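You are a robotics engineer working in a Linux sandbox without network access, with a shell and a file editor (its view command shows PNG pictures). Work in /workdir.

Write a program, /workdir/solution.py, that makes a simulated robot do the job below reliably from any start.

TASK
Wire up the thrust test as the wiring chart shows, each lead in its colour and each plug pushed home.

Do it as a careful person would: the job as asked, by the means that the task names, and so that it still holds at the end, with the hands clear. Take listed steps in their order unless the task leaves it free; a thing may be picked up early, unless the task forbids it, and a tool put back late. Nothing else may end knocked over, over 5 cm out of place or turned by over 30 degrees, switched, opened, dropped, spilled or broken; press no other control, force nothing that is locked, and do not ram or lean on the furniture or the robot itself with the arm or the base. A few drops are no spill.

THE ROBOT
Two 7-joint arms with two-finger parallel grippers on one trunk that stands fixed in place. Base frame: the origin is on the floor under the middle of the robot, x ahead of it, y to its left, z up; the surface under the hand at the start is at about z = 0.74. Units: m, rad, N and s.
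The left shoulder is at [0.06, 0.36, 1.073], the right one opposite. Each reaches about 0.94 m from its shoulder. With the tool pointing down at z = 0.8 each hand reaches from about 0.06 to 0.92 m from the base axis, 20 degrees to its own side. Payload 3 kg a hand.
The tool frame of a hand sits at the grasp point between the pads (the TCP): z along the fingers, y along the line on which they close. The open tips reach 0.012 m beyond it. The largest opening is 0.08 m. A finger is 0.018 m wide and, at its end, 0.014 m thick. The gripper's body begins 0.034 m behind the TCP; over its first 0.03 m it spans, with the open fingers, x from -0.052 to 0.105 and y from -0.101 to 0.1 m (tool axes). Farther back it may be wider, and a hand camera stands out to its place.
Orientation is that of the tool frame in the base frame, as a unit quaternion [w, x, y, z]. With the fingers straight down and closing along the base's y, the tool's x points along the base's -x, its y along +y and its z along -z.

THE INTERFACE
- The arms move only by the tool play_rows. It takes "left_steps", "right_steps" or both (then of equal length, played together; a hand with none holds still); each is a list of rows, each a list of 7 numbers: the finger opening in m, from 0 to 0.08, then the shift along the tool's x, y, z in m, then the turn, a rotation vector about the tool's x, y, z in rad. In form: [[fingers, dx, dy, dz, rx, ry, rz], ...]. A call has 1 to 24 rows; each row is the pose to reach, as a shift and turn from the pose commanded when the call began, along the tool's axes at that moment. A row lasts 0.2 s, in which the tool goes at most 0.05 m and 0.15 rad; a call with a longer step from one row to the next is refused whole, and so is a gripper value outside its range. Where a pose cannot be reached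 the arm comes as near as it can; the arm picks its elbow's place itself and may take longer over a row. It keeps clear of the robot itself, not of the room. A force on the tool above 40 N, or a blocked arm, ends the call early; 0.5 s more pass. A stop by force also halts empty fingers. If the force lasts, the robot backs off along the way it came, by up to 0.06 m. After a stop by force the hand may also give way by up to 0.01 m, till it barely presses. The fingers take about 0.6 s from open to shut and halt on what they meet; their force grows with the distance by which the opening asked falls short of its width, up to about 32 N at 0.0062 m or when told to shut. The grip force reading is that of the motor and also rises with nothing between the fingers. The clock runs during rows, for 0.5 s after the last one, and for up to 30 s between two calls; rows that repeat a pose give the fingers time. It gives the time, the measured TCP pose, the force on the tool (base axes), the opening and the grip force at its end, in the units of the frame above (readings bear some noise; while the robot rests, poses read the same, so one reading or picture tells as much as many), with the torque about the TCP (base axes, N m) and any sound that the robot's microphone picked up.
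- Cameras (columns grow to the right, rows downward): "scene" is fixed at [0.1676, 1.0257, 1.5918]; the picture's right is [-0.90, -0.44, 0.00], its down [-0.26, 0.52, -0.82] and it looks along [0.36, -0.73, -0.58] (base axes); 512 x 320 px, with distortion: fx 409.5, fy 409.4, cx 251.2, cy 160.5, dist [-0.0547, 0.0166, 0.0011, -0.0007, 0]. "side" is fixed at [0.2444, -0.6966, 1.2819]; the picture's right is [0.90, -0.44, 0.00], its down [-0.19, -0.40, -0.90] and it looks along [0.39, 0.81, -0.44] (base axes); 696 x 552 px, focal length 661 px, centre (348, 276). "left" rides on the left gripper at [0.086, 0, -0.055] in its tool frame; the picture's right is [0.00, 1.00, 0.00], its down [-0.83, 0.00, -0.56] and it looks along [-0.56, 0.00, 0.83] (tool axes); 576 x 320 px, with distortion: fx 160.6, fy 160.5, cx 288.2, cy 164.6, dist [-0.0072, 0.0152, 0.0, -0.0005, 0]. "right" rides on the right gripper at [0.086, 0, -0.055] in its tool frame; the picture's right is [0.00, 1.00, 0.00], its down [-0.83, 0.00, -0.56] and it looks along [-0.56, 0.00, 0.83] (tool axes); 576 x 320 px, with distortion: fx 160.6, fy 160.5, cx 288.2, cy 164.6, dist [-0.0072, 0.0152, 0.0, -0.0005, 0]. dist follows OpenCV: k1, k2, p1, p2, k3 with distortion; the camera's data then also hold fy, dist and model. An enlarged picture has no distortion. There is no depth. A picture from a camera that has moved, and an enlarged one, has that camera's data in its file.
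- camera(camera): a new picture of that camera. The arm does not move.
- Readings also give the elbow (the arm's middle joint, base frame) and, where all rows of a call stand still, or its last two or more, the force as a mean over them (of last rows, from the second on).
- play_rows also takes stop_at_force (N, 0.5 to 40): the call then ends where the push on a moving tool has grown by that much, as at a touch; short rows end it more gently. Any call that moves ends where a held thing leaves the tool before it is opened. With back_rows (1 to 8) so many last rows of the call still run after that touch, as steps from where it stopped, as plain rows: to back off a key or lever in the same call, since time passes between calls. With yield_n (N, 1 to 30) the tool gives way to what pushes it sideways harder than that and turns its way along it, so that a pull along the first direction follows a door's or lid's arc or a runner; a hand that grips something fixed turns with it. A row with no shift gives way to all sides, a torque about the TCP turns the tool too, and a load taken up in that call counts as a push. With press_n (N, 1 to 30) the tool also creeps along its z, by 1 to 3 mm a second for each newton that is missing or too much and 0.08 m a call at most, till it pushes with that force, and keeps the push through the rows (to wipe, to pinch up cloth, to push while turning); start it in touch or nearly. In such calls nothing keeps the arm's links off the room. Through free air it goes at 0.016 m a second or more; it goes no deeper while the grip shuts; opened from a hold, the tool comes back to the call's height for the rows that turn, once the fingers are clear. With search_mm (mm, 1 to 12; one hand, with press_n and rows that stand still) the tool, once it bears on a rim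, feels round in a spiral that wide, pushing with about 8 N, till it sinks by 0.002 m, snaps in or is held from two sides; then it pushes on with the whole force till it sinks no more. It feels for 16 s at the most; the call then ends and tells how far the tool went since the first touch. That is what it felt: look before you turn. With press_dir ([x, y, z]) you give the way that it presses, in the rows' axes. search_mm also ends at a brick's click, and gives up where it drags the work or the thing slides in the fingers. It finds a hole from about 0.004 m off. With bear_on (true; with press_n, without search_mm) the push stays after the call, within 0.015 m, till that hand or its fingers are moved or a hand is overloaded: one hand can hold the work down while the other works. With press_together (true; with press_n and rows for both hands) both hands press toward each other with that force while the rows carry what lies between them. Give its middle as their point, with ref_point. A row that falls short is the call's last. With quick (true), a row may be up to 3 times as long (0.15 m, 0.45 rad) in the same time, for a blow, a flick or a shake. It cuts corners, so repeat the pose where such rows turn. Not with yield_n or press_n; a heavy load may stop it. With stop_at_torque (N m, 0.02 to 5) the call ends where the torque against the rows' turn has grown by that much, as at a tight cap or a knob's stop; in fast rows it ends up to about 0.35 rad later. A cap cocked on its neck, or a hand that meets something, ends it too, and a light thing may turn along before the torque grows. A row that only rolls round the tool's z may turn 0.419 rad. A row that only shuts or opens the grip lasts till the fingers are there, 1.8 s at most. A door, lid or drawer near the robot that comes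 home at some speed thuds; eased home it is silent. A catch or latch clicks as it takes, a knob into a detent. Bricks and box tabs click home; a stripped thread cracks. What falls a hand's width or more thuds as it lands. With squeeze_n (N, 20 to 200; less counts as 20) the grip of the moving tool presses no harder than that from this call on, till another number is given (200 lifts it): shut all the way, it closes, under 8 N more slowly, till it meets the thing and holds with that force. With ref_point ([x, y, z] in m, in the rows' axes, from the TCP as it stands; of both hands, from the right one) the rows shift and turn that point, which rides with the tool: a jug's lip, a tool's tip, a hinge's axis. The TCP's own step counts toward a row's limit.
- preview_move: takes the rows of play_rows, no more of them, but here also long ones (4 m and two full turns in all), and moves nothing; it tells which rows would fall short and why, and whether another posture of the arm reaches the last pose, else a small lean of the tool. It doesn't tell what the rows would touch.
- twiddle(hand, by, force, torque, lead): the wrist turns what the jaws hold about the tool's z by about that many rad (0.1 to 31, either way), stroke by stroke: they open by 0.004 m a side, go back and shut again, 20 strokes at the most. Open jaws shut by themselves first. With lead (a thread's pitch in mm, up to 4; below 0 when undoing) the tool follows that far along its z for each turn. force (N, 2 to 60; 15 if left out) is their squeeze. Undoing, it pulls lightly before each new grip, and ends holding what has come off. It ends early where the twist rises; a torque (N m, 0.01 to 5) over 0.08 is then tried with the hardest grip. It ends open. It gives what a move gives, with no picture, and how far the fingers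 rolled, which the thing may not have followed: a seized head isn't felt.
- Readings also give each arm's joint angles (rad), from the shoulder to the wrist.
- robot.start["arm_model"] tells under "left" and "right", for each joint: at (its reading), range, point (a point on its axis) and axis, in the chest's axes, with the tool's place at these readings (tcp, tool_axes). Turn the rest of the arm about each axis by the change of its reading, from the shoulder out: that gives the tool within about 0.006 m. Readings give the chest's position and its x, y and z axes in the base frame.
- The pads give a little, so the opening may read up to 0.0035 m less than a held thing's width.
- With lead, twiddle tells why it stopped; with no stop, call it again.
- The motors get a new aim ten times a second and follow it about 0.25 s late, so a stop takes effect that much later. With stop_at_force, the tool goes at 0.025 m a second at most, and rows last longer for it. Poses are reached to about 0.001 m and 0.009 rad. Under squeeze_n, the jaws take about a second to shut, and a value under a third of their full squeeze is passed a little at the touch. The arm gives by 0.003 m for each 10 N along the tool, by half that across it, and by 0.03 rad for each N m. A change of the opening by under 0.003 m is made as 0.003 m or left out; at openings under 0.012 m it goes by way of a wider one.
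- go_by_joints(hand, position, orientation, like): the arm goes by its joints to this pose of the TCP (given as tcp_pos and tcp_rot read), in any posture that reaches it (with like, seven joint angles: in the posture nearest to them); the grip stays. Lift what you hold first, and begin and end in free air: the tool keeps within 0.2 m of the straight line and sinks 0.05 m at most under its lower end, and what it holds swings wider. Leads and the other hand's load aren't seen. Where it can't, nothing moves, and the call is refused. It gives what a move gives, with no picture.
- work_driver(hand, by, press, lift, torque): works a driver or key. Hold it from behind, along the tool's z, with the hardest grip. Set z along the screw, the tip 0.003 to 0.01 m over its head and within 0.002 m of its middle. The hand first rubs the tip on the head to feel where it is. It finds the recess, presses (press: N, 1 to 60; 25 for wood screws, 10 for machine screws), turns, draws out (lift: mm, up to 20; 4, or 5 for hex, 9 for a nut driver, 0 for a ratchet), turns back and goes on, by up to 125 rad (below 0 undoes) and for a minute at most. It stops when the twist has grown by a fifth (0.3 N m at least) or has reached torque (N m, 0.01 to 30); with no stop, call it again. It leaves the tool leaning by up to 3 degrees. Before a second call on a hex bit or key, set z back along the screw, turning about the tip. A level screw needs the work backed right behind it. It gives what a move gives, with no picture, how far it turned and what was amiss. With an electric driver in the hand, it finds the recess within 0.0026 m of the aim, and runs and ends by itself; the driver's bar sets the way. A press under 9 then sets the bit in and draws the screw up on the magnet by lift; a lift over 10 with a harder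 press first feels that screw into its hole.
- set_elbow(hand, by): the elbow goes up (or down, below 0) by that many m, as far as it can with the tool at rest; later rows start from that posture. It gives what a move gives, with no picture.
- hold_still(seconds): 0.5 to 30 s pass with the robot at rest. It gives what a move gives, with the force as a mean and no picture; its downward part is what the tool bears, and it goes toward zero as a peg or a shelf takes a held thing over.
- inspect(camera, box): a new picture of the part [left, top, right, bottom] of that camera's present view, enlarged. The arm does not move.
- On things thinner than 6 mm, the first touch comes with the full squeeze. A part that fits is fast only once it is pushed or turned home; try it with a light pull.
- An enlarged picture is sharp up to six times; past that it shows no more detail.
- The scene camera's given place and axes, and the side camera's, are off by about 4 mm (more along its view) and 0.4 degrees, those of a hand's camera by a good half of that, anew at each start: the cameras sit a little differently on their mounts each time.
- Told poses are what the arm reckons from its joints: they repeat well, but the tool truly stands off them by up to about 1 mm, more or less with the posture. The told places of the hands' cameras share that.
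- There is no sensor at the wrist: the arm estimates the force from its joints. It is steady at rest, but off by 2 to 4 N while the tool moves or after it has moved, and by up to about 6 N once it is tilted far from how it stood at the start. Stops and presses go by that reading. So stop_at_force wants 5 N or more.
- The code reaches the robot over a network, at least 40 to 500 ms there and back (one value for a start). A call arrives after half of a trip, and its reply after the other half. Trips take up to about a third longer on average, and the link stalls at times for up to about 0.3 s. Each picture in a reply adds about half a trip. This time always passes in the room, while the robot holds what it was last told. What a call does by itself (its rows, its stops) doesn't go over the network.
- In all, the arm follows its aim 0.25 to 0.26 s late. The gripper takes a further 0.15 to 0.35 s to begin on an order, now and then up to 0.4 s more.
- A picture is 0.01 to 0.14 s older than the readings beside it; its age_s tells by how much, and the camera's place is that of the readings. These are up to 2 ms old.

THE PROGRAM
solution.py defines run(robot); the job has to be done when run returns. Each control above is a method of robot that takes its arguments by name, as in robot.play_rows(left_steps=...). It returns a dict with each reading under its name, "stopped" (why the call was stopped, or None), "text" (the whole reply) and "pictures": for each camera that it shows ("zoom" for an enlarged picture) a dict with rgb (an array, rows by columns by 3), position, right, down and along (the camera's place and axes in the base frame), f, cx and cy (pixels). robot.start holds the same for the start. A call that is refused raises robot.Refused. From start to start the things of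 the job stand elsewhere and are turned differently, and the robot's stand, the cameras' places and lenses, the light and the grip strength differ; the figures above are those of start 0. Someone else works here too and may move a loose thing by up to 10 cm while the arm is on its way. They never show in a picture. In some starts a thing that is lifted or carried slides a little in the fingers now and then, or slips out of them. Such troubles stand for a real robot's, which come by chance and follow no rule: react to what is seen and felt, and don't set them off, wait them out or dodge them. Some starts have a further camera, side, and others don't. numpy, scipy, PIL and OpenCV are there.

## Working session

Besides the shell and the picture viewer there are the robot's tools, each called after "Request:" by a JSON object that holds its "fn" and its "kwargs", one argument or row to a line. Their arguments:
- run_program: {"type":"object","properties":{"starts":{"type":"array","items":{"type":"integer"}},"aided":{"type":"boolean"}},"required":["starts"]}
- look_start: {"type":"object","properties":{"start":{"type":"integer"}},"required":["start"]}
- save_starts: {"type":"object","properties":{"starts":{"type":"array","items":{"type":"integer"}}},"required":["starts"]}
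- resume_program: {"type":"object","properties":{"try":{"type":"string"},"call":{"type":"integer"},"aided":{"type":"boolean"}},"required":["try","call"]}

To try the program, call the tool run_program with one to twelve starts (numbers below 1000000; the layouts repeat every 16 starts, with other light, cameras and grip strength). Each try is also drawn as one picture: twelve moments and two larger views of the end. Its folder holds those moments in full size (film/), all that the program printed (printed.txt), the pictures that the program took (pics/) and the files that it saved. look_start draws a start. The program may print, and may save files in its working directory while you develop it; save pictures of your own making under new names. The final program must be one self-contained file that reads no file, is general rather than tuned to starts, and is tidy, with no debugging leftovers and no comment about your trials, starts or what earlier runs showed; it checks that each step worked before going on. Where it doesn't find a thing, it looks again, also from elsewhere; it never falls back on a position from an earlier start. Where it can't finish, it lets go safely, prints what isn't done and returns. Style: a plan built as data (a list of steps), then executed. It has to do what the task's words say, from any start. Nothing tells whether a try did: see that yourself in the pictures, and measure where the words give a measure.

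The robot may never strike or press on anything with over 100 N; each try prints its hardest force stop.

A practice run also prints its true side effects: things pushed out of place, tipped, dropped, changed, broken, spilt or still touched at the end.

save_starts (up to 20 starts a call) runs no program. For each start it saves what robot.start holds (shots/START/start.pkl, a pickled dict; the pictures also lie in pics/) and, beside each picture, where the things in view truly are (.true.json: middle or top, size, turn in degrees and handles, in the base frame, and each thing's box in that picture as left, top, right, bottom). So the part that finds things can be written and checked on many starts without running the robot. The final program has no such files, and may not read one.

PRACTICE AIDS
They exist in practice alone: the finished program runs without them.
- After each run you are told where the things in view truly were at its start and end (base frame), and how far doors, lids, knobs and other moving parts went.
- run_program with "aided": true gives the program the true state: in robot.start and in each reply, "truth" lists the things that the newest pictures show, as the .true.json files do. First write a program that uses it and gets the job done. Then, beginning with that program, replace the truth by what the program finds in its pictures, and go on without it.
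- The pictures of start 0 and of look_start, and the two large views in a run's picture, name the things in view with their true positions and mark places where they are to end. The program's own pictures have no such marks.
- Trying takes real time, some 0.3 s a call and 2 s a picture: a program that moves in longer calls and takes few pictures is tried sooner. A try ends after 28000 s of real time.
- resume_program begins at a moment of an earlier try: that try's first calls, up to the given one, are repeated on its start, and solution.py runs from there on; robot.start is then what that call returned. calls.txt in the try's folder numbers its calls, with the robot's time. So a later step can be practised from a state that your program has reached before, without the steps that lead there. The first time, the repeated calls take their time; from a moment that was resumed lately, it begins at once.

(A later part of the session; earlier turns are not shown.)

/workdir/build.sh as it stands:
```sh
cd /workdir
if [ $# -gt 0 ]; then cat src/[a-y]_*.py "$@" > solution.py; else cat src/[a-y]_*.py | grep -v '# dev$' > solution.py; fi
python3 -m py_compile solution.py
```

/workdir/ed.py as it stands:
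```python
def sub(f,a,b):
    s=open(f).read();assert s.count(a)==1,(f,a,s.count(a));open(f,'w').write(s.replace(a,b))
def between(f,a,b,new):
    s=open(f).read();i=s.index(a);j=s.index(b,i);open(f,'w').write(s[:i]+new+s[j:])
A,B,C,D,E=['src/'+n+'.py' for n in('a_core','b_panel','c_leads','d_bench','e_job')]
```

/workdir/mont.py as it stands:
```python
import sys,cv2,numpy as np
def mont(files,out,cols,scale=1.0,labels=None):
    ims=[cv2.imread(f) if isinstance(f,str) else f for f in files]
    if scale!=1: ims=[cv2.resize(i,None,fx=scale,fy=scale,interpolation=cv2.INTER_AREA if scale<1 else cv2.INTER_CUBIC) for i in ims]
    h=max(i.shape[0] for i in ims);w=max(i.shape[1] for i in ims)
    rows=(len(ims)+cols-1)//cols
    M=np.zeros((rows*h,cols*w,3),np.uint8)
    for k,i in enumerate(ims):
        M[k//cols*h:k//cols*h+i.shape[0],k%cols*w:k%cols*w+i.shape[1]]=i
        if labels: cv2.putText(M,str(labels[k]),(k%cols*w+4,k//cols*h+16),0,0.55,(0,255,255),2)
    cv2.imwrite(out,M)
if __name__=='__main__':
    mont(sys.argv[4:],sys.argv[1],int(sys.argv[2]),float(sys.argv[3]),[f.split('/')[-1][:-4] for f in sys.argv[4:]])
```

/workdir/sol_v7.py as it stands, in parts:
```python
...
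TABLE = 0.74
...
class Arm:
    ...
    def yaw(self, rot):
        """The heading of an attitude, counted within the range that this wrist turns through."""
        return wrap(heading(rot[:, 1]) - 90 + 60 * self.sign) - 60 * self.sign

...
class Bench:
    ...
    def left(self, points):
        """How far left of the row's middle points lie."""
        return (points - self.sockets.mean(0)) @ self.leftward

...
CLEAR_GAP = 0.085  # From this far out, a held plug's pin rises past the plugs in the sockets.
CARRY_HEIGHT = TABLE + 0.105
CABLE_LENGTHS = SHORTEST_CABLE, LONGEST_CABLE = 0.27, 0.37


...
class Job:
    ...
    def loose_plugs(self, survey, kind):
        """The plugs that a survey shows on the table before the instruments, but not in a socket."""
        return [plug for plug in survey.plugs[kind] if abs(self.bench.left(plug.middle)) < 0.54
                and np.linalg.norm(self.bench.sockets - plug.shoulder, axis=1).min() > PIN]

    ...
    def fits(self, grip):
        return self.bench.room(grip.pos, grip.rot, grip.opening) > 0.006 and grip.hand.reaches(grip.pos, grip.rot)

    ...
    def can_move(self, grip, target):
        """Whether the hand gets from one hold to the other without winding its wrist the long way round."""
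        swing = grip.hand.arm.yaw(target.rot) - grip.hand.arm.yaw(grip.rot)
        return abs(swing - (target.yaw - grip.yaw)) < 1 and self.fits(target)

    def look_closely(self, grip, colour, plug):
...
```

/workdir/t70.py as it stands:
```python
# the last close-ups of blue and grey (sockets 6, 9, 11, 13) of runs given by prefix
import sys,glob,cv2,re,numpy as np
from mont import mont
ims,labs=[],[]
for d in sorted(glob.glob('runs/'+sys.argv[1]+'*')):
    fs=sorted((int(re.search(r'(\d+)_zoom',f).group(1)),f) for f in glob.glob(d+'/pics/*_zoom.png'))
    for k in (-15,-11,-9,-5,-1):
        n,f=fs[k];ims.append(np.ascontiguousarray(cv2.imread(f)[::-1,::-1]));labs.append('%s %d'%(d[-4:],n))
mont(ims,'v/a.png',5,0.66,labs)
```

View /workdir/v/a.png

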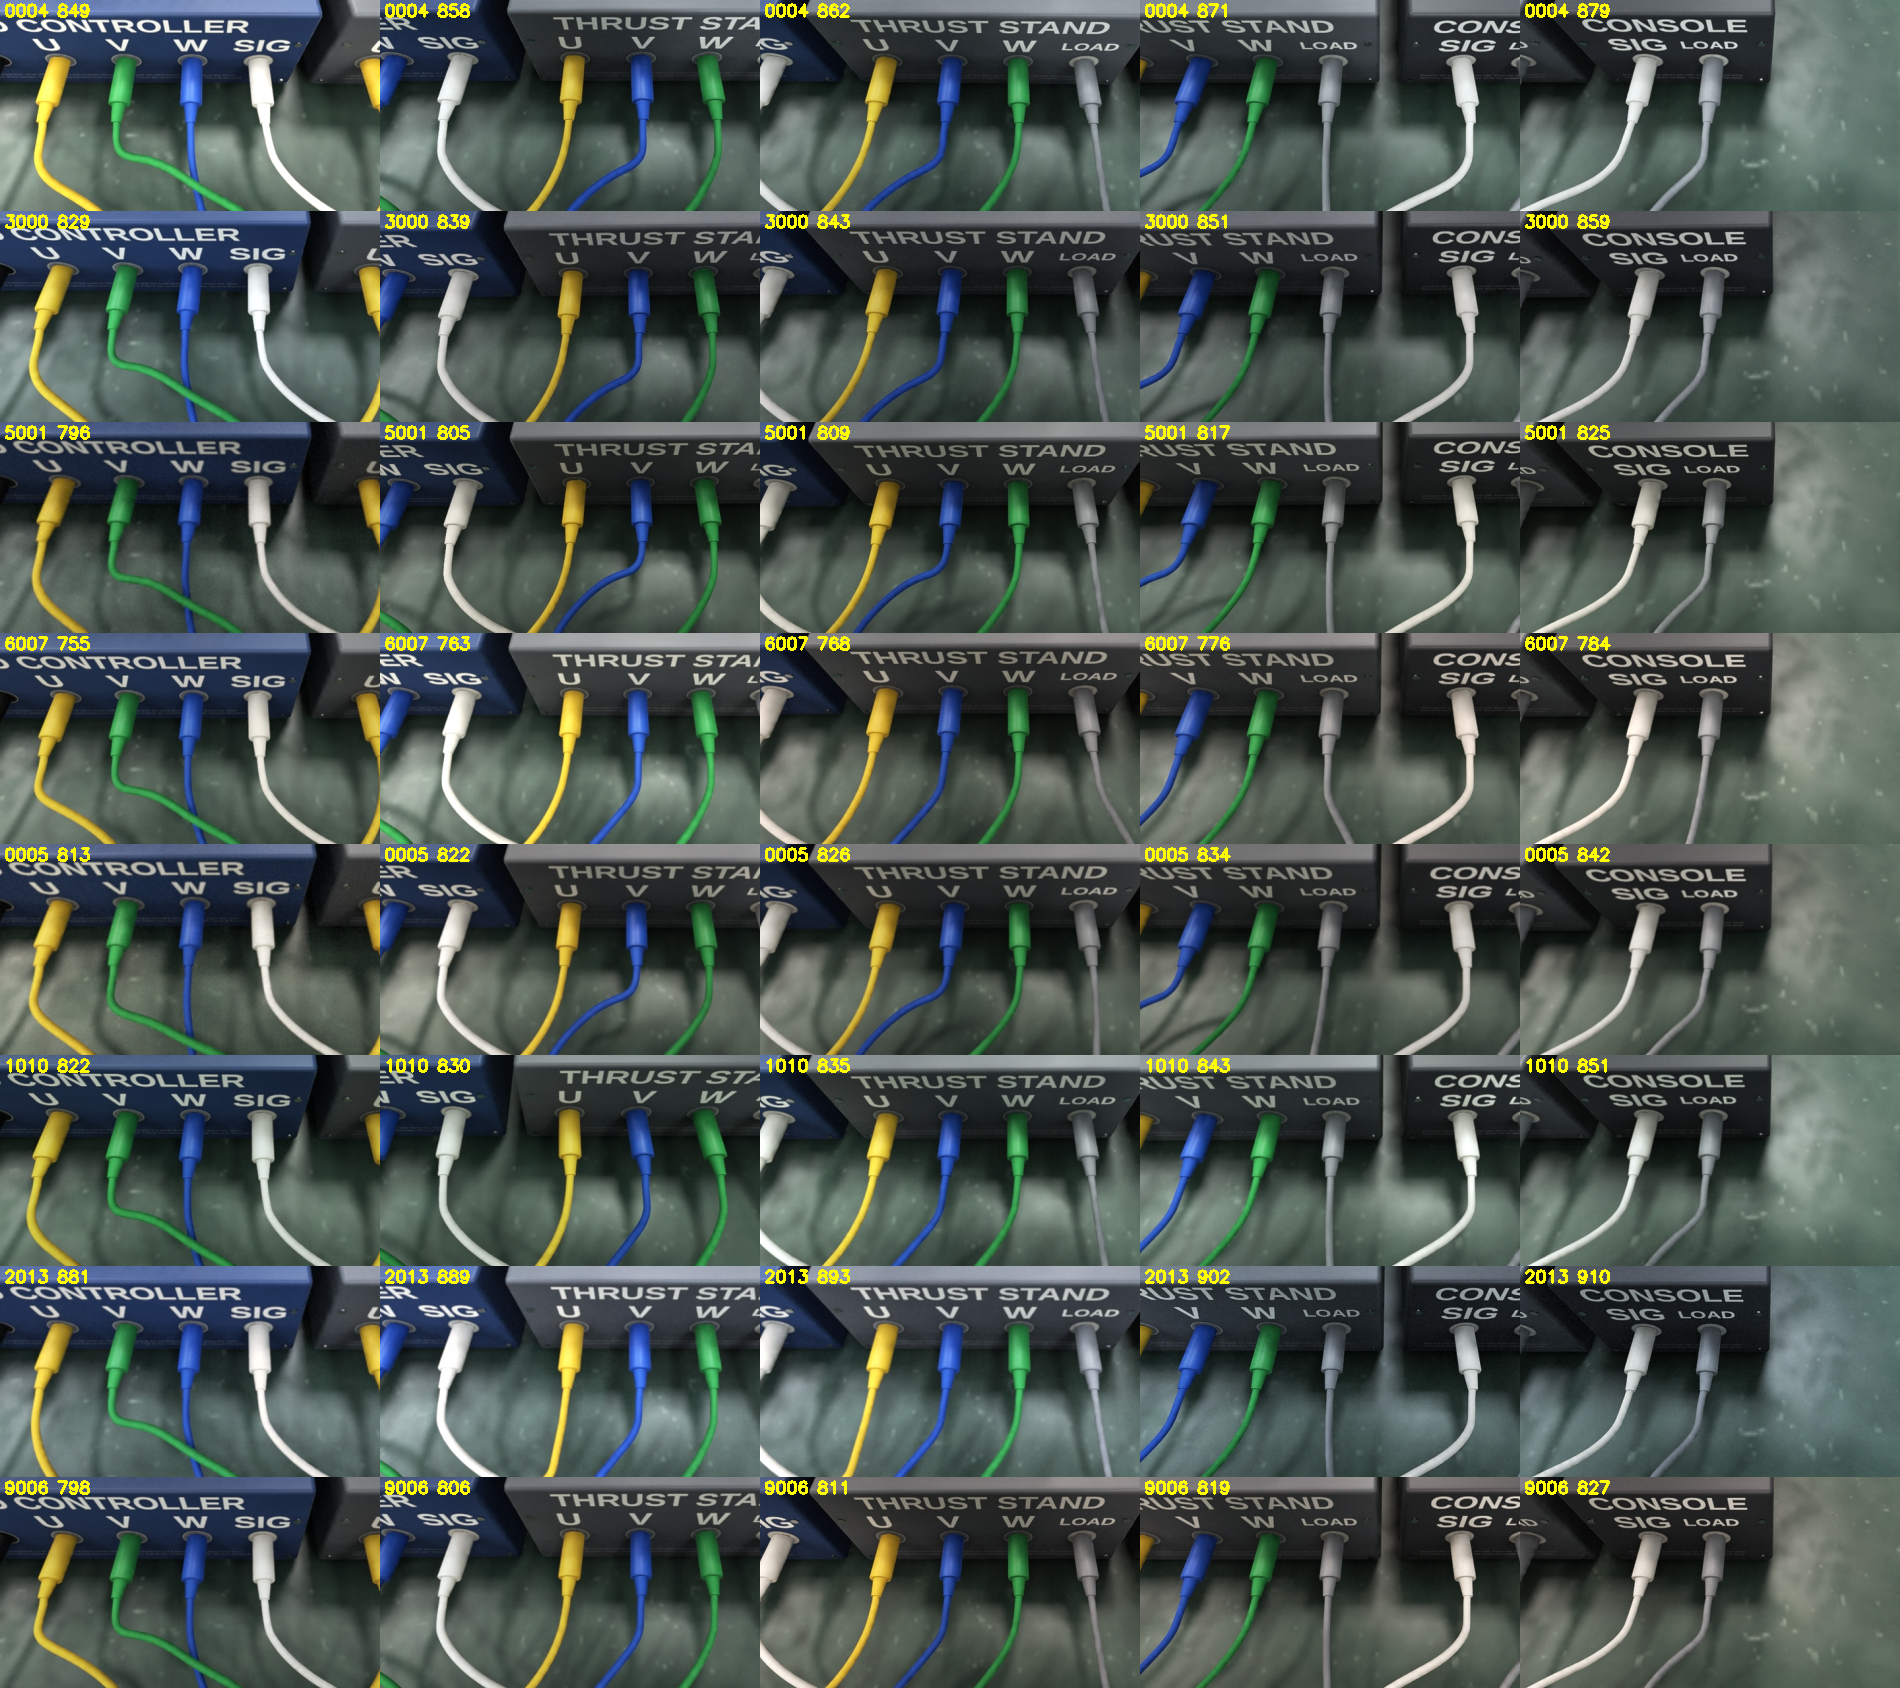

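```bash
cd /workdir && python3 - <<'EOF'
import glob,cv2,re,numpy as np,sys
from mont import mont
d='/workdir/runs/034_start872013/pics/%03d_zoom.png'
ns=[266,268,274,290,292,308,310,463,465,467,470,472,478,480,482,495,497,499,502,504]
mont([np.ascontiguousarray(cv2.imread(d%n)[::-1,::-1]) for n in ns],'/workdir/v/a.png',5,0.66,[str(n) for n in ns])
# number the pictures against calls.txt
L=[l.split() for l in open('runs/034_start872013/calls.txt')]
fs=sorted(int(re.search(r'(\d+)_zoom',f).group(1)) for f in glob.glob('runs/034_start872013/pics/*_zoom.png'))
I=[l for l in L if l[-1]=='inspect'];M={l[0]:n for l,n in zip(I,fs)}
on=False
for l in L:
    p=M.get(l[0])
    if p in (274,470): on=True
    if on: print(*l,p or '',end=' | ')
    if p in (310,478): on=False;print('\n')
EOF
cat exp10.py | head -30
```

```text
236 401.3 s inspect 274 | 237 407.5 s play_rows  | 238 409.7 s play_rows  | 239 427.4 s play_rows  | 240 428.6 s play_rows  | 241 430.0 s play_rows  | 242 431.5 s play_rows  | 243 432.9 s play_rows  | 244 434.3 s play_rows  | 245 435.4 s play_rows  | 246 438.1 s play_rows  | 247 439.3 s play_rows  | 248 442.0 s play_rows  | 249 443.2 s play_rows  | 250 444.4 s play_rows  | 251 444.6 s inspect 290 | 252 446.0 s play_rows  | 253 446.1 s inspect 292 | 254 447.6 s go_by_joints  | 255 449.2 s play_rows  | 256 451.9 s play_rows  | 257 454.1 s play_rows  | 258 455.3 s play_rows  | 259 456.7 s play_rows  | 260 458.2 s play_rows  | 261 459.6 s play_rows  | 262 461.0 s play_rows  | 263 464.2 s play_rows  | 264 465.4 s play_rows  | 265 468.0 s play_rows  | 266 469.3 s play_rows  | 267 470.3 s play_rows  | 268 470.4 s inspect 308 | 269 471.4 s play_rows  | 270 471.6 s inspect 310 | 

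421 764.2 s inspect 470 | 422 765.2 s play_rows  | 423 765.3 s inspect 472 | 424 766.9 s play_rows  | 425 769.5 s play_rows  | 426 771.0 s play_rows  | 427 776.5 s go_by_joints  | 428 776.6 s inspect 478 | 


def run(robot):
    h=Hand.__new__(Hand);h.side=SIDE;h.robot=robot;h.clicked=False;h.read(robot.start);h.pos,h.rot=h.told_pos,h.told_rot;h.opening=0.0
    h.arm=Arm.__new__(Arm);h.arm.sign=1 if SIDE=='left' else -1
    j=Job.__new__(Job);j.bench=Bench(None,0.0);j.plugged={0:STARTED}
    j.push(h,0,h.pos+X*(SHORT+0.004));print(j.plugged)
```

View /workdir/v/a.png

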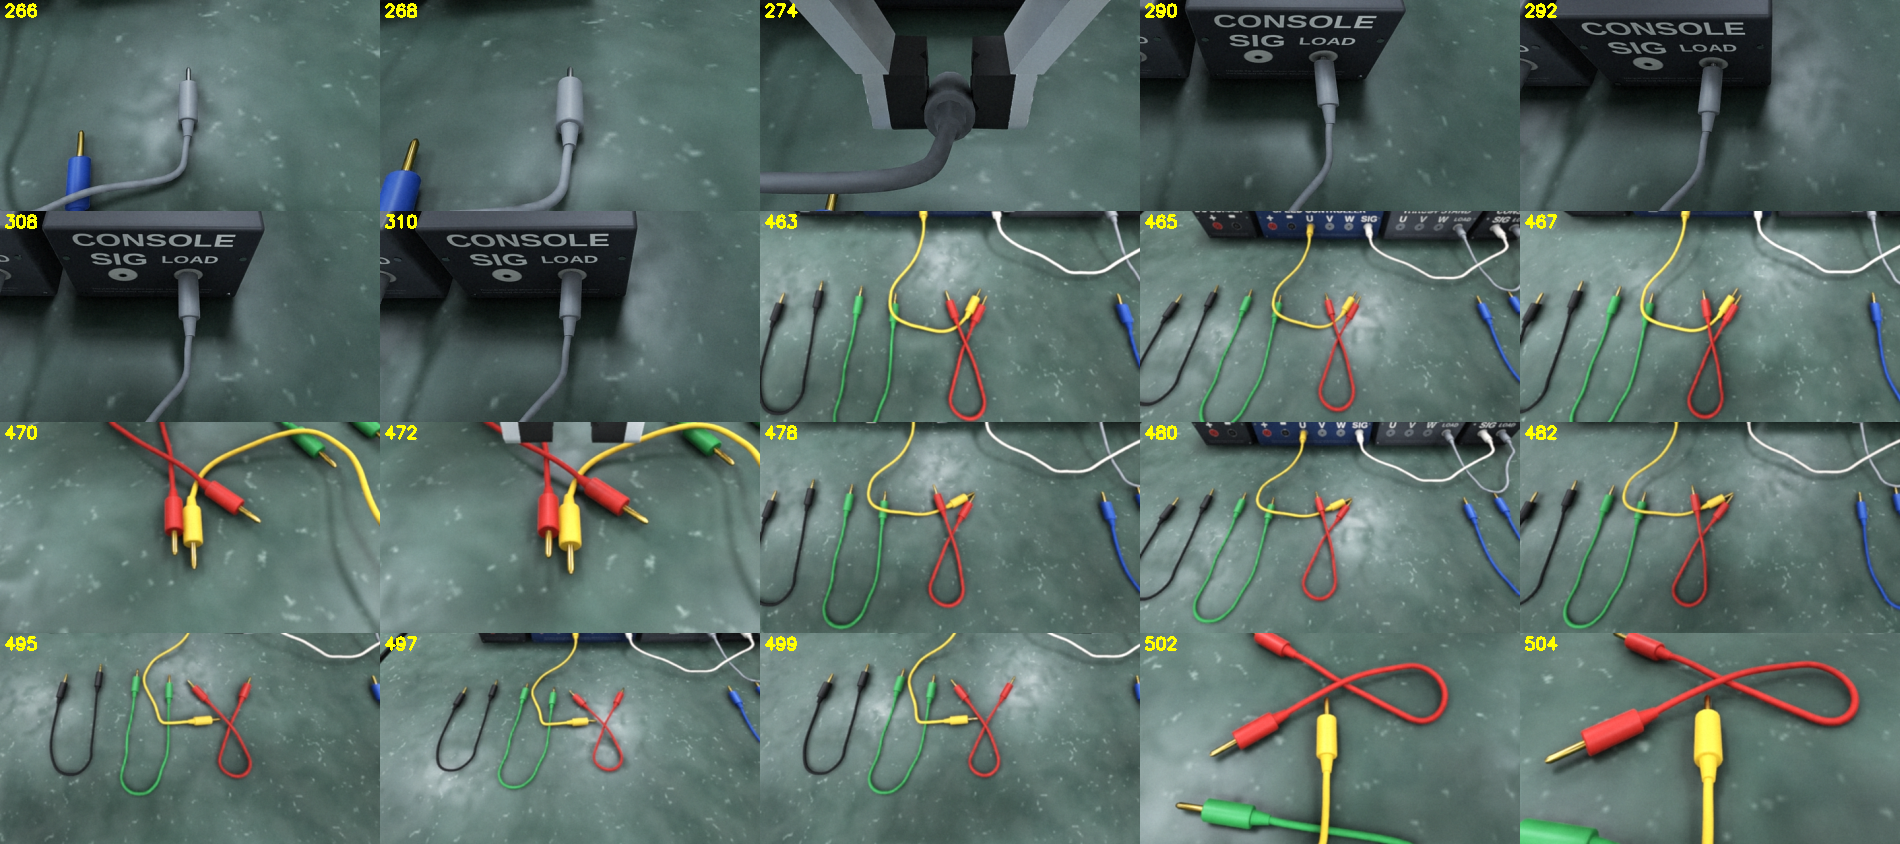

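```bash
cd /workdir && cmp solution.py sol_v7.py && cat > solution.py <<'EOF'
def run(robot):
    s = robot.start
    print({k: s.get(k) for k in ("clock", "stopped", "heard", "right_tcp_pos", "right_ft_force", "right_grip_width", "right_finger_force")})
EOF
```

```text
(no output)
```

Request:
{"fn": "resume_program", "kwargs": {
  "try": "034_start872013",
  "call": 245
}}

```text
start 872013: the program ran to its end; ended at 436 s after 0 calls; force stops 1, the hardest at 40 N; side effects: rig grey lead b is still touched; picture: runs/035_start872013/film.png
truly, at the start (base frame, m): black lead middle [0.559, 0.425, 0.743]; black plug middle [0.631, 0.491, 0.746], turned -62.0 degrees; black plug middle [0.655, 0.445, 0.746], turned -62.0 degrees; green lead middle [0.542, 0.355, 0.742]; green plug middle [0.648, 0.365, 0.746], turned -99.0 degrees; green plug middle [0.64, 0.314, 0.746], turned -99.0 degrees; red lead middle [0.515, 0.261, 0.744]; red plug middle [0.613, 0.253, 0.747], turned -108.0 degrees; red plug middle [0.591, 0.203, 0.746], turned -112.0 degrees; yellow lead middle [0.623, 0.252, 0.742]; yellow plug middle [0.72, 0.222, 0.746], turned -123.0 degrees; yellow plug middle [0.693, 0.178, 0.746], turned -121.0 degrees; white lead middle [0.603, 0.031, 0.742]; white plug middle [0.714, 0.06, 0.746], turned -89.0 degrees; white plug middle [0.716, 0.008, 0.746], turned -89.0 degrees; blue lead middle [0.592, -0.109, 0.743]
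truly, at the end (base frame, m): black lead middle [0.493, 0.471, 0.743]; black plug middle [0.575, 0.503, 0.747], turned -96.0 degrees; black plug middle [0.596, 0.441, 0.747], turned -92.0 degrees; green lead middle [0.478, 0.356, 0.742]; green plug middle [0.587, 0.374, 0.747], turned -95.0 degrees; green plug middle [0.575, 0.315, 0.747], turned -93.0 degrees; red lead middle [0.486, 0.205, 0.746]; red plug middle [0.574, 0.216, 0.746], turned 106.0 degrees; red plug middle [0.575, 0.184, 0.749], turned 68.0 degrees; yellow lead middle [0.498, 0.211, 0.745]; yellow plug middle [0.608, 0.235, 0.747], turned -86.0 degrees; yellow plug middle [0.583, 0.205, 0.748], turned -74.0 degrees; white lead middle [0.47, 0.036, 0.742]; white plug middle [0.58, 0.066, 0.747], turned -92.0 degrees; white plug middle [0.582, 0.002, 0.747], turned -90.0 degrees; blue lead middle [0.49, -0.085, 0.743]
{'clock': 435.4, 'stopped': 'stopped in row 3 (right hand): the force on the tool passed its limit at 40 N (the readings are from after the stop); the commanded pose is now the measured one', 'heard': None, 'right_tcp_pos': [0.7455, -0.1914, 0.7842], 'right_ft_force': [10.0, 3.1, -2.6], 'right_grip_width': 0.0121, 'right_finger_force': 29.5}
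```

Request:
{"fn": "resume_program", "kwargs": {
  "try": "034_start872013",
  "call": 262
}}

```text
start 872013: the program ran to its end; ended at 461 s after 0 calls; force stops 1, the hardest at 40 N; side effects: rig grey lead b is still touched; rig grey lead is still touched; picture: runs/036_start872013/film.png
truly, at the start (base frame, m): black lead middle [0.559, 0.425, 0.743]; black plug middle [0.631, 0.491, 0.746], turned -62.0 degrees; black plug middle [0.655, 0.445, 0.746], turned -62.0 degrees; green lead middle [0.542, 0.355, 0.742]; green plug middle [0.648, 0.365, 0.746], turned -99.0 degrees; green plug middle [0.64, 0.314, 0.746], turned -99.0 degrees; red lead middle [0.515, 0.261, 0.744]; red plug middle [0.613, 0.253, 0.747], turned -108.0 degrees; red plug middle [0.591, 0.203, 0.746], turned -112.0 degrees; yellow lead middle [0.623, 0.252, 0.742]; yellow plug middle [0.72, 0.222, 0.746], turned -123.0 degrees; yellow plug middle [0.693, 0.178, 0.746], turned -121.0 degrees; white lead middle [0.603, 0.031, 0.742]; white plug middle [0.714, 0.06, 0.746], turned -89.0 degrees; white plug middle [0.716, 0.008, 0.746], turned -89.0 degrees; blue lead middle [0.592, -0.109, 0.743]
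truly, at the end (base frame, m): black lead middle [0.493, 0.471, 0.743]; black plug middle [0.575, 0.503, 0.747], turned -96.0 degrees; black plug middle [0.596, 0.441, 0.747], turned -92.0 degrees; green lead middle [0.478, 0.356, 0.742]; green plug middle [0.587, 0.374, 0.747], turned -95.0 degrees; green plug middle [0.575, 0.315, 0.747], turned -93.0 degrees; red lead middle [0.486, 0.205, 0.746]; red plug middle [0.574, 0.216, 0.746], turned 106.0 degrees; red plug middle [0.575, 0.184, 0.749], turned 68.0 degrees; yellow lead middle [0.498, 0.211, 0.745]; yellow plug middle [0.608, 0.235, 0.747], turned -86.0 degrees; yellow plug middle [0.583, 0.205, 0.748], turned -74.0 degrees; white lead middle [0.47, 0.036, 0.742]; white plug middle [0.58, 0.066, 0.747], turned -92.0 degrees; white plug middle [0.582, 0.002, 0.747], turned -90.0 degrees; blue lead middle [0.49, -0.085, 0.743]
{'clock': 461.0, 'stopped': None, 'heard': None, 'right_tcp_pos': [0.717, -0.1908, 0.788], 'right_ft_force': [-30.3, -1.8, 3.0], 'right_grip_width': 0.0057, 'right_finger_force': 29.5}
```

```bash
cd /workdir && cp sol_v7.py solution.py
```

```text
(no output)
```

```bash
cd /workdir && cat > /tmp/e.py <<'EOF'
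from ed import *
sub(E,'''        """Whether the hand gets from one hold to the other without winding its wrist the long way round."""
        swing = grip.hand.arm.yaw(target.rot) - grip.hand.arm.yaw(grip.rot)
        return abs(swing - (target.yaw - grip.yaw)) < 1 and self.fits(target)
''','''        """Whether the hand gets to the other hold, well inside the table, without winding its wrist the long way."""
        swing = grip.hand.arm.yaw(target.rot) - grip.hand.arm.yaw(grip.rot)
        inside = abs(self.bench.left(target.point)) < TABLE_REACH
        return inside and abs(swing - (target.yaw - grip.yaw)) < 1 and self.fits(target)
''')
sub(E,'''abs(self.bench.left(plug.middle)) < 0.54
''','''abs(self.bench.left(plug.middle)) < TABLE_REACH
''')
sub(E,'''CARRY_HEIGHT = TABLE + 0.105
''','''CARRY_HEIGHT = TABLE + 0.105
TABLE_REACH = 0.54  # So far to each side of the sockets' middle, a lead is well clear of the table's edge.
''')
EOF
PYTHONPATH=. python3 /tmp/e.py && bash build.sh && awk 'length>120{print FILENAME": "FNR": "length}' solution.py; diff sol_v7.py solution.py; cp solution.py sol_v8.py; cp -r src src_v8; python3 -m pyflakes solution.py 2>&1 | head; grep -n "#" solution.py | grep -v -- "-----"; grep -n "print(\|open(" solution.py; python3 -c "
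print([(s,s%16) for s in (150000,250003,350006,450015,550001,650010,750004,850012,160002,260005,360007,460008,560009,660011,760013,860014)])"
```

```text
901a902
> TABLE_REACH = 0.54  # So far to each side of the sockets' middle, a lead is well clear of the table's edge.
1194c1195
<         return [plug for plug in survey.plugs[kind] if abs(self.bench.left(plug.middle)) < 0.54
---
>         return [plug for plug in survey.plugs[kind] if abs(self.bench.left(plug.middle)) < TABLE_REACH
1261c1262
<         """Whether the hand gets from one hold to the other without winding its wrist the long way round."""
---
>         """Whether the hand gets to the other hold, well inside the table, without winding its wrist the long way."""
1263c1264,1265
<         return abs(swing - (target.yaw - grip.yaw)) < 1 and self.fits(target)
---
>         inside = abs(self.bench.left(target.point)) < TABLE_REACH
>         return inside and abs(swing - (target.yaw - grip.yaw)) < 1 and self.fits(target)
python3.13: No module named pyflakes
14:# The hand camera in the tool frame: its place, and its right, down and along axes as rows.
241:# The seam between a dark pad and its light finger in the tool frame, y counted from the pad's face.
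288:# Each instrument with its sockets from left to right, and the way from the first socket of all to its first.
384:# Logarithms of red over green and of blue over green, and of the brightness against white paper.
453:# Leads are told from the table by their tint; white and grey share one, but grey is darker and bluer.
900:CLEAR_GAP = 0.085  # From this far out, a held plug's pin rises past the plugs in the sockets.
902:TABLE_REACH = 0.54  # So far to each side of the sockets' middle, a lead is well clear of the table's edge.
1036:ARM_GIVE = 0.0003  # Metres for each newton from the side.
1037:ARM_SAG = 0.0004  # How far the hand tends to sink in each stage of a push.
1053:    # ---- moving and looking
1096:    # ---- getting to know the bench
1179:    # ---- finding a lead
1248:    # ---- taking and laying down
1322:    # ---- making room
1472:    # ---- plugging in
1604:    # ---- checking and finishing
1717:# Grey goes first: once it is in, any light plug that still lies loose is white.
1741:            print(f"Setback: {setback}.")
1753:    print("Not done: " + "; ".join(undone) + "." if undone else "All plugs are home.")
[(150000, 0), (250003, 3), (350006, 6), (450015, 15), (550001, 1), (650010, 10), (750004, 4), (850012, 12), (160002, 2), (260005, 5), (360007, 7), (460008, 8), (560009, 9), (660011, 11), (760013, 13), (860014, 14)]
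```

Request:
{"fn": "run_program", "kwargs": {
  "starts": [150000,250003,350006,450015,550001,650010,750004,850012]
}}

```text
start 150000: the program ran to its end; ended at 1745 s after 799 calls; force stops 0; side effects: none; picture: runs/037_start150000/film.png
truly, at the start (base frame, m): black lead middle [0.502, 0.347, 0.743]; black plug middle [0.577, 0.41, 0.746], turned -65.0 degrees; black plug middle [0.598, 0.362, 0.746], turned -65.0 degrees; green lead middle [0.492, 0.231, 0.742]; green plug middle [0.57, 0.304, 0.746], turned -60.0 degrees; green plug middle [0.595, 0.259, 0.746], turned -60.0 degrees; red lead middle [0.601, 0.221, 0.745]; red plug middle [0.701, 0.223, 0.746], turned -113.0 degrees; red plug middle [0.681, 0.175, 0.746], turned -113.0 degrees; yellow lead middle [0.55, 0.067, 0.742]; yellow plug middle [0.648, 0.098, 0.746], turned -87.0 degrees; yellow plug middle [0.65, 0.046, 0.746], turned -87.0 degrees; white lead middle [0.557, -0.029, 0.742]; white plug middle [0.664, 0.01, 0.746], turned -83.0 degrees; white plug middle [0.671, -0.042, 0.746], turned -83.0 degrees; blue lead middle [0.591, -0.152, 0.743]
truly, at the end (base frame, m): black lead middle [0.663, 0.315, 0.766]; black plug middle [0.75, 0.383, 0.78], turned -89.0 degrees; black plug middle [0.75, 0.259, 0.78], turned -90.0 degrees; green lead middle [0.676, 0.044, 0.767]; green plug middle [0.75, 0.173, 0.78], turned -90.0 degrees; green plug middle [0.75, -0.072, 0.78], turned -90.0 degrees; red lead middle [0.662, 0.367, 0.772]; red plug middle [0.75, 0.426, 0.78], turned -90.0 degrees; red plug middle [0.75, 0.302, 0.78], turned 90.0 degrees; yellow lead middle [0.671, 0.112, 0.761]; yellow plug middle [0.75, 0.216, 0.78], turned -90.0 degrees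; yellow plug middle [0.75, 0.014, 0.78], turned -90.0 degrees; white lead middle [0.672, -0.055, 0.763]; white plug middle [0.748, 0.087, 0.78], turned -90.0 degrees; white plug middle [0.748, -0.198, 0.78], turned -91.0 degrees; blue lead middle [0.668, 0.053, 0.761]
All plugs are home.

start 250003: the program ran to its end; ended at 1440 s after 752 calls; force stops 0; side effects: none; picture: runs/037_start250003/film.png
truly, at the start (base frame, m): black lead middle [0.651, 0.309, 0.743]; black plug middle [0.726, 0.372, 0.746], turned -65.0 degrees; black plug middle [0.747, 0.324, 0.746], turned -65.0 degrees; green lead middle [0.613, 0.227, 0.742]; green plug middle [0.71, 0.273, 0.746], turned -78.0 degrees; green plug middle [0.72, 0.222, 0.746], turned -78.0 degrees; red lead middle [0.671, 0.148, 0.743]; red plug middle [0.763, 0.179, 0.746], turned -87.0 degrees; red plug middle [0.766, 0.127, 0.746], turned -87.0 degrees; yellow lead middle [0.654, 0.075, 0.742]; yellow plug middle [0.754, 0.055, 0.746], turned -116.0 degrees; yellow plug middle [0.732, 0.008, 0.746], turned -116.0 degrees; white lead middle [0.637, -0.067, 0.742]; white plug middle [0.751, -0.052, 0.746], turned -96.0 degrees; white plug middle [0.745, -0.104, 0.746], turned -96.0 degrees; blue lead middle [0.639, -0.196, 0.743]
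truly, at the end (base frame, m): black lead middle [0.714, 0.264, 0.762]; black plug middle [0.8, 0.334, 0.78], turned -90.0 degrees; black plug middle [0.8, 0.21, 0.78], turned -90.0 degrees; green lead middle [0.726, -0.005, 0.768]; green plug middle [0.8, 0.123, 0.78], turned -90.0 degrees; green plug middle [0.8, -0.121, 0.78], turned -90.0 degrees; red lead middle [0.713, 0.319, 0.763]; red plug middle [0.8, 0.376, 0.78], turned -90.0 degrees; red plug middle [0.8, 0.252, 0.78], turned -90.0 degrees; yellow lead middle [0.72, 0.063, 0.761]; yellow plug middle [0.8, 0.166, 0.78], turned -90.0 degrees; yellow plug middle [0.8, -0.035, 0.78], turned -90.0 degrees; white lead middle [0.722, -0.105, 0.764]; white plug middle [0.798, 0.037, 0.78], turned -90.0 degrees; white plug middle [0.798, -0.248, 0.78], turned -91.0 degrees; blue lead middle [0.719, 0.006, 0.763]
All plugs are home.

start 350006: the program ran to its end; ended at 1311 s after 753 calls; force stops 0; side effects: none; picture: runs/037_start350006/film.png
truly, at the start (base frame, m): black lead middle [0.531, 0.434, 0.743]; black plug middle [0.627, 0.42, 0.746], turned -113.0 degrees; black plug middle [0.607, 0.373, 0.746], turned -113.0 degrees; green lead middle [0.559, 0.293, 0.742]; green plug middle [0.659, 0.329, 0.746], turned -84.0 degrees; green plug middle [0.665, 0.277, 0.746], turned -84.0 degrees; red lead middle [0.581, 0.149, 0.743]; red plug middle [0.658, 0.208, 0.746], turned -68.0 degrees; red plug middle [0.678, 0.16, 0.746], turned -68.0 degrees; yellow lead middle [0.55, 0.053, 0.742]; yellow plug middle [0.638, 0.107, 0.746], turned -73.0 degrees; yellow plug middle [0.653, 0.057, 0.746], turned -73.0 degrees; white lead middle [0.612, 0.019, 0.744]; white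 plug middle [0.728, 0.033, 0.746], turned -103.0 degrees; white plug middle [0.717, -0.018, 0.746], turned -103.0 degrees; blue lead middle [0.579, -0.085, 0.743]
truly, at the end (base frame, m): black lead middle [0.663, 0.317, 0.761]; black plug middle [0.75, 0.383, 0.78], turned -90.0 degrees; black plug middle [0.75, 0.259, 0.78], turned -90.0 degrees; green lead middle [0.676, 0.044, 0.768]; green plug middle [0.75, 0.173, 0.78], turned -90.0 degrees; green plug middle [0.75, -0.072, 0.78], turned -90.0 degrees; red lead middle [0.663, 0.369, 0.763]; red plug middle [0.75, 0.426, 0.78], turned -90.0 degrees; red plug middle [0.75, 0.302, 0.78], turned -90.0 degrees; yellow lead middle [0.671, 0.112, 0.762]; yellow plug middle [0.75, 0.216, 0.78], turned -90.0 degrees; yellow plug middle [0.75, 0.014, 0.78], turned -90.0 degrees; white lead middle [0.672, -0.056, 0.765]; white plug middle [0.748, 0.087, 0.78], turned -90.0 degrees; white plug middle [0.748, -0.198, 0.78], turned -91.0 degrees; blue lead middle [0.668, 0.054, 0.762]
All plugs are home.

start 450015: the program ran to its end; ended at 1621 s after 880 calls; force stops 0; side effects: none; picture: runs/037_start450015/film.png
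truly, at the start (base frame, m): black lead middle [0.639, 0.312, 0.743]; black plug middle [0.723, 0.36, 0.746], turned -75.0 degrees; black plug middle [0.736, 0.31, 0.746], turned -75.0 degrees; green lead middle [0.571, 0.251, 0.742]; green plug middle [0.677, 0.264, 0.746], turned -97.0 degrees; green plug middle [0.671, 0.213, 0.746], turned -97.0 degrees; red lead middle [0.67, 0.118, 0.743]; red plug middle [0.758, 0.159, 0.746], turned -81.0 degrees; red plug middle [0.767, 0.107, 0.746], turned -81.0 degrees; yellow lead middle [0.57, 0.011, 0.742]; yellow plug middle [0.667, 0.045, 0.746], turned -86.0 degrees; yellow plug middle [0.671, -0.007, 0.746], turned -86.0 degrees; white lead middle [0.628, -0.101, 0.742]; white plug middle [0.734, -0.058, 0.746], turned -81.0 degrees; white plug middle [0.742, -0.11, 0.746], turned -81.0 degrees; blue lead middle [0.662, -0.159, 0.744]
truly, at the end (base frame, m): black lead middle [0.713, 0.267, 0.761]; black plug middle [0.8, 0.333, 0.78], turned -90.0 degrees; black plug middle [0.8, 0.209, 0.78], turned -90.0 degrees; green lead middle [0.723, -0.004, 0.769]; green plug middle [0.8, 0.123, 0.78], turned -90.0 degrees; green plug middle [0.8, -0.122, 0.78], turned -90.0 degrees; red lead middle [0.713, 0.318, 0.762]; red plug middle [0.8, 0.376, 0.78], turned -90.0 degrees; red plug middle [0.8, 0.252, 0.78], turned -90.0 degrees; yellow lead middle [0.72, 0.064, 0.762]; yellow plug middle [0.8, 0.166, 0.78], turned -90.0 degrees; yellow plug middle [0.8, -0.036, 0.78], turned -90.0 degrees; white lead middle [0.722, -0.106, 0.764]; white plug middle [0.798, 0.037, 0.78], turned -89.0 degrees; white plug middle [0.798, -0.248, 0.78], turned -91.0 degrees; blue lead middle [0.726, 0.013, 0.767]
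All plugs are home.

start 550001: the program ran to its end; ended at 1625 s after 871 calls; force stops 0; side effects: none; picture: runs/037_start550001/film.png
truly, at the start (base frame, m): black lead middle [0.504, 0.344, 0.744]; black plug middle [0.567, 0.416, 0.746], turned -54.0 degrees; black plug middle [0.591, 0.384, 0.747], turned -50.0 degrees; green lead middle [0.532, 0.306, 0.744]; green plug middle [0.64, 0.306, 0.746], turned -103.0 degrees; green plug middle [0.625, 0.258, 0.746], turned -105.0 degrees; red lead middle [0.502, 0.194, 0.743]; red plug middle [0.6, 0.199, 0.746], turned -103.0 degrees; red plug middle [0.588, 0.148, 0.746], turned -103.0 degrees; yellow lead middle [0.636, 0.036, 0.746]; yellow plug middle [0.706, 0.104, 0.746], turned -54.0 degrees; yellow plug middle [0.737, 0.062, 0.746], turned -54.0 degrees; white lead middle [0.533, 0.021, 0.742]; white plug middle [0.646, -0.002, 0.746], turned -114.0 degrees; white plug middle [0.624, -0.049, 0.746], turned -114.0 degrees; blue lead middle [0.636, -0.151, 0.743]
truly, at the end (base frame, m): black lead middle [0.665, 0.314, 0.762]; black plug middle [0.75, 0.383, 0.78], turned -90.0 degrees; black plug middle [0.75, 0.26, 0.78], turned -90.0 degrees; green lead middle [0.675, 0.045, 0.769]; green plug middle [0.75, 0.173, 0.78], turned -90.0 degrees; green plug middle [0.75, -0.071, 0.78], turned -90.0 degrees; red lead middle [0.663, 0.368, 0.762]; red plug middle [0.75, 0.426, 0.78], turned -90.0 degrees; red plug middle [0.75, 0.302, 0.78], turned -90.0 degrees; yellow lead middle [0.671, 0.115, 0.762]; yellow plug middle [0.75, 0.216, 0.78], turned -90.0 degrees; yellow plug middle [0.75, 0.015, 0.78], turned -90.0 degrees; white lead middle [0.672, -0.055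, 0.764]; white plug middle [0.748, 0.087, 0.78], turned -90.0 degrees; white plug middle [0.748, -0.198, 0.78], turned -91.0 degrees; blue lead middle [0.667, 0.055, 0.763]
Setback: the hand met something on its way down to the green lead.
All plugs are home.

start 650010: the program ran to its end; ended at 1623 s after 824 calls; force stops 0; side effects: none; picture: runs/037_start650010/film.png
truly, at the start (base frame, m): black lead middle [0.6, 0.328, 0.743]; black plug middle [0.678, 0.385, 0.746], turned -69.0 degrees; black plug middle [0.697, 0.337, 0.746], turned -69.0 degrees; green lead middle [0.514, 0.206, 0.742]; green plug middle [0.601, 0.269, 0.746], turned -68.0 degrees; green plug middle [0.62, 0.22, 0.746], turned -68.0 degrees; red lead middle [0.555, 0.116, 0.743]; red plug middle [0.644, 0.156, 0.746], turned -80.0 degrees; red plug middle [0.644, 0.129, 0.747], turned -60.0 degrees; yellow lead middle [0.623, 0.063, 0.745]; yellow plug middle [0.722, 0.059, 0.746], turned -104.0 degrees; yellow plug middle [0.711, 0.008, 0.746], turned -111.0 degrees; white lead middle [0.523, -0.062, 0.742]; white plug middle [0.639, -0.041, 0.746], turned -85.0 degrees; white plug middle [0.628, -0.056, 0.746], turned -77.0 degrees; blue lead middle [0.572, -0.129, 0.743]
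truly, at the end (base frame, m): black lead middle [0.664, 0.263, 0.762]; black plug middle [0.75, 0.333, 0.78], turned -90.0 degrees; black plug middle [0.75, 0.209, 0.78], turned -90.0 degrees; green lead middle [0.676, -0.005, 0.768]; green plug middle [0.75, 0.123, 0.78], turned -90.0 degrees; green plug middle [0.75, -0.122, 0.78], turned -90.0 degrees; red lead middle [0.663, 0.318, 0.762]; red plug middle [0.75, 0.376, 0.78], turned -90.0 degrees; red plug middle [0.75, 0.252, 0.78], turned -90.0 degrees; yellow lead middle [0.671, 0.063, 0.762]; yellow plug middle [0.75, 0.166, 0.78], turned -90.0 degrees; yellow plug middle [0.75, -0.036, 0.78], turned -90.0 degrees; white lead middle [0.672, -0.105, 0.764]; white plug middle [0.748, 0.037, 0.78], turned -89.0 degrees; white plug middle [0.748, -0.248, 0.78], turned -91.0 degrees; blue lead middle [0.67, 0.008, 0.763]
Setback: the hand met something on its way down to the white lead.
Setback: the hand met something on its way down to the white lead.
All plugs are home.

start 750004: the program ran to its end; ended at 1579 s after 812 calls; force stops 0; side effects: none; picture: runs/037_start750004/film.png
truly, at the start (base frame, m): black lead middle [0.629, 0.33, 0.743]; black plug middle [0.724, 0.35, 0.746], turned -94.0 degrees; black plug middle [0.72, 0.298, 0.746], turned -94.0 degrees; green lead middle [0.597, 0.189, 0.742]; green plug middle [0.688, 0.245, 0.746], turned -73.0 degrees; green plug middle [0.704, 0.195, 0.746], turned -73.0 degrees; red lead middle [0.664, 0.104, 0.743]; red plug middle [0.761, 0.112, 0.746], turned -101.0 degrees; red plug middle [0.751, 0.061, 0.746], turned -101.0 degrees; yellow lead middle [0.641, -0.009, 0.742]; yellow plug middle [0.742, 0.007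, 0.746], turned -96.0 degrees; yellow plug middle [0.736, -0.045, 0.746], turned -96.0 degrees; white lead middle [0.627, -0.122, 0.743]; white plug middle [0.735, -0.087, 0.746], turned -81.0 degrees; white plug middle [0.741, -0.132, 0.746], turned -92.0 degrees; blue lead middle [0.611, -0.142, 0.745]
truly, at the end (base frame, m): black lead middle [0.715, 0.213, 0.762]; black plug middle [0.8, 0.284, 0.78], turned -90.0 degrees; black plug middle [0.8, 0.16, 0.78], turned -90.0 degrees; green lead middle [0.725, -0.055, 0.77]; green plug middle [0.8, 0.074, 0.78], turned -90.0 degrees; green plug middle [0.8, -0.171, 0.78], turned -90.0 degrees; red lead middle [0.713, 0.269, 0.763]; red plug middle [0.8, 0.326, 0.78], turned -90.0 degrees; red plug middle [0.8, 0.203, 0.78], turned -90.0 degrees; yellow lead middle [0.72, 0.012, 0.764]; yellow plug middle [0.8, 0.116, 0.78], turned -90.0 degrees; yellow plug middle [0.8, -0.085, 0.78], turned -90.0 degrees; white lead middle [0.722, -0.154, 0.765]; white plug middle [0.798, -0.013, 0.78], turned -89.0 degrees; white plug middle [0.798, -0.298, 0.78], turned -91.0 degrees; blue lead middle [0.736, -0.058, 0.769]
All plugs are home.

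start 850012: the program ran to its end; ended at 1530 s after 796 calls; force stops 0; side effects: none; picture: runs/037_start850012/film.png
truly, at the start (base frame, m): black lead middle [0.631, 0.35, 0.743]; black plug middle [0.691, 0.426, 0.746], turned -53.0 degrees; black plug middle [0.722, 0.384, 0.746], turned -53.0 degrees; green lead middle [0.489, 0.149, 0.742]; green plug middle [0.586, 0.194, 0.746], turned -79.0 degrees; green plug middle [0.596, 0.143, 0.746], turned -79.0 degrees; red lead middle [0.606, 0.214, 0.747]; red plug middle [0.702, 0.209, 0.746], turned -111.0 degrees; red plug middle [0.684, 0.161, 0.746], turned -111.0 degrees; yellow lead middle [0.625, 0.018, 0.743]; yellow plug middle [0.72, 0.059, 0.746], turned -78.0 degrees; yellow plug middle [0.725, 0.009, 0.746], turned -82.0 degrees; white lead middle [0.584, -0.041, 0.742]; white plug middle [0.698, -0.047, 0.746], turned -104.0 degrees; white plug middle [0.685, -0.096, 0.746], turned -107.0 degrees; blue lead middle [0.57, -0.153, 0.743]
truly, at the end (base frame, m): black lead middle [0.665, 0.264, 0.761]; black plug middle [0.75, 0.333, 0.78], turned -90.0 degrees; black plug middle [0.75, 0.209, 0.78], turned -90.0 degrees; green lead middle [0.676, -0.005, 0.768]; green plug middle [0.75, 0.123, 0.78], turned -90.0 degrees; green plug middle [0.75, -0.122, 0.78], turned -90.0 degrees; red lead middle [0.666, 0.33, 0.765]; red plug middle [0.75, 0.376, 0.78], turned -90.0 degrees; red plug middle [0.75, 0.252, 0.78], turned -90.0 degrees; yellow lead middle [0.671, 0.061, 0.762]; yellow plug middle [0.75, 0.166, 0.78], turned -90.0 degrees; yellow plug middle [0.75, -0.036, 0.78], turned -90.0 degrees; white lead middle [0.672, -0.105, 0.764]; white plug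 middle [0.748, 0.037, 0.78], turned -89.0 degrees; white plug middle [0.748, -0.248, 0.78], turned -91.0 degrees; blue lead middle [0.67, 0.008, 0.763]
All plugs are home.
```

```bash
cd /workdir && cmp solution.py sol_v8.py && echo same && python3 t70.py 037 && ls -la v/a.png
```

```text
same
-rw-r--r-- 1 agent agent 4715692 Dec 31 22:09 v/a.png
```

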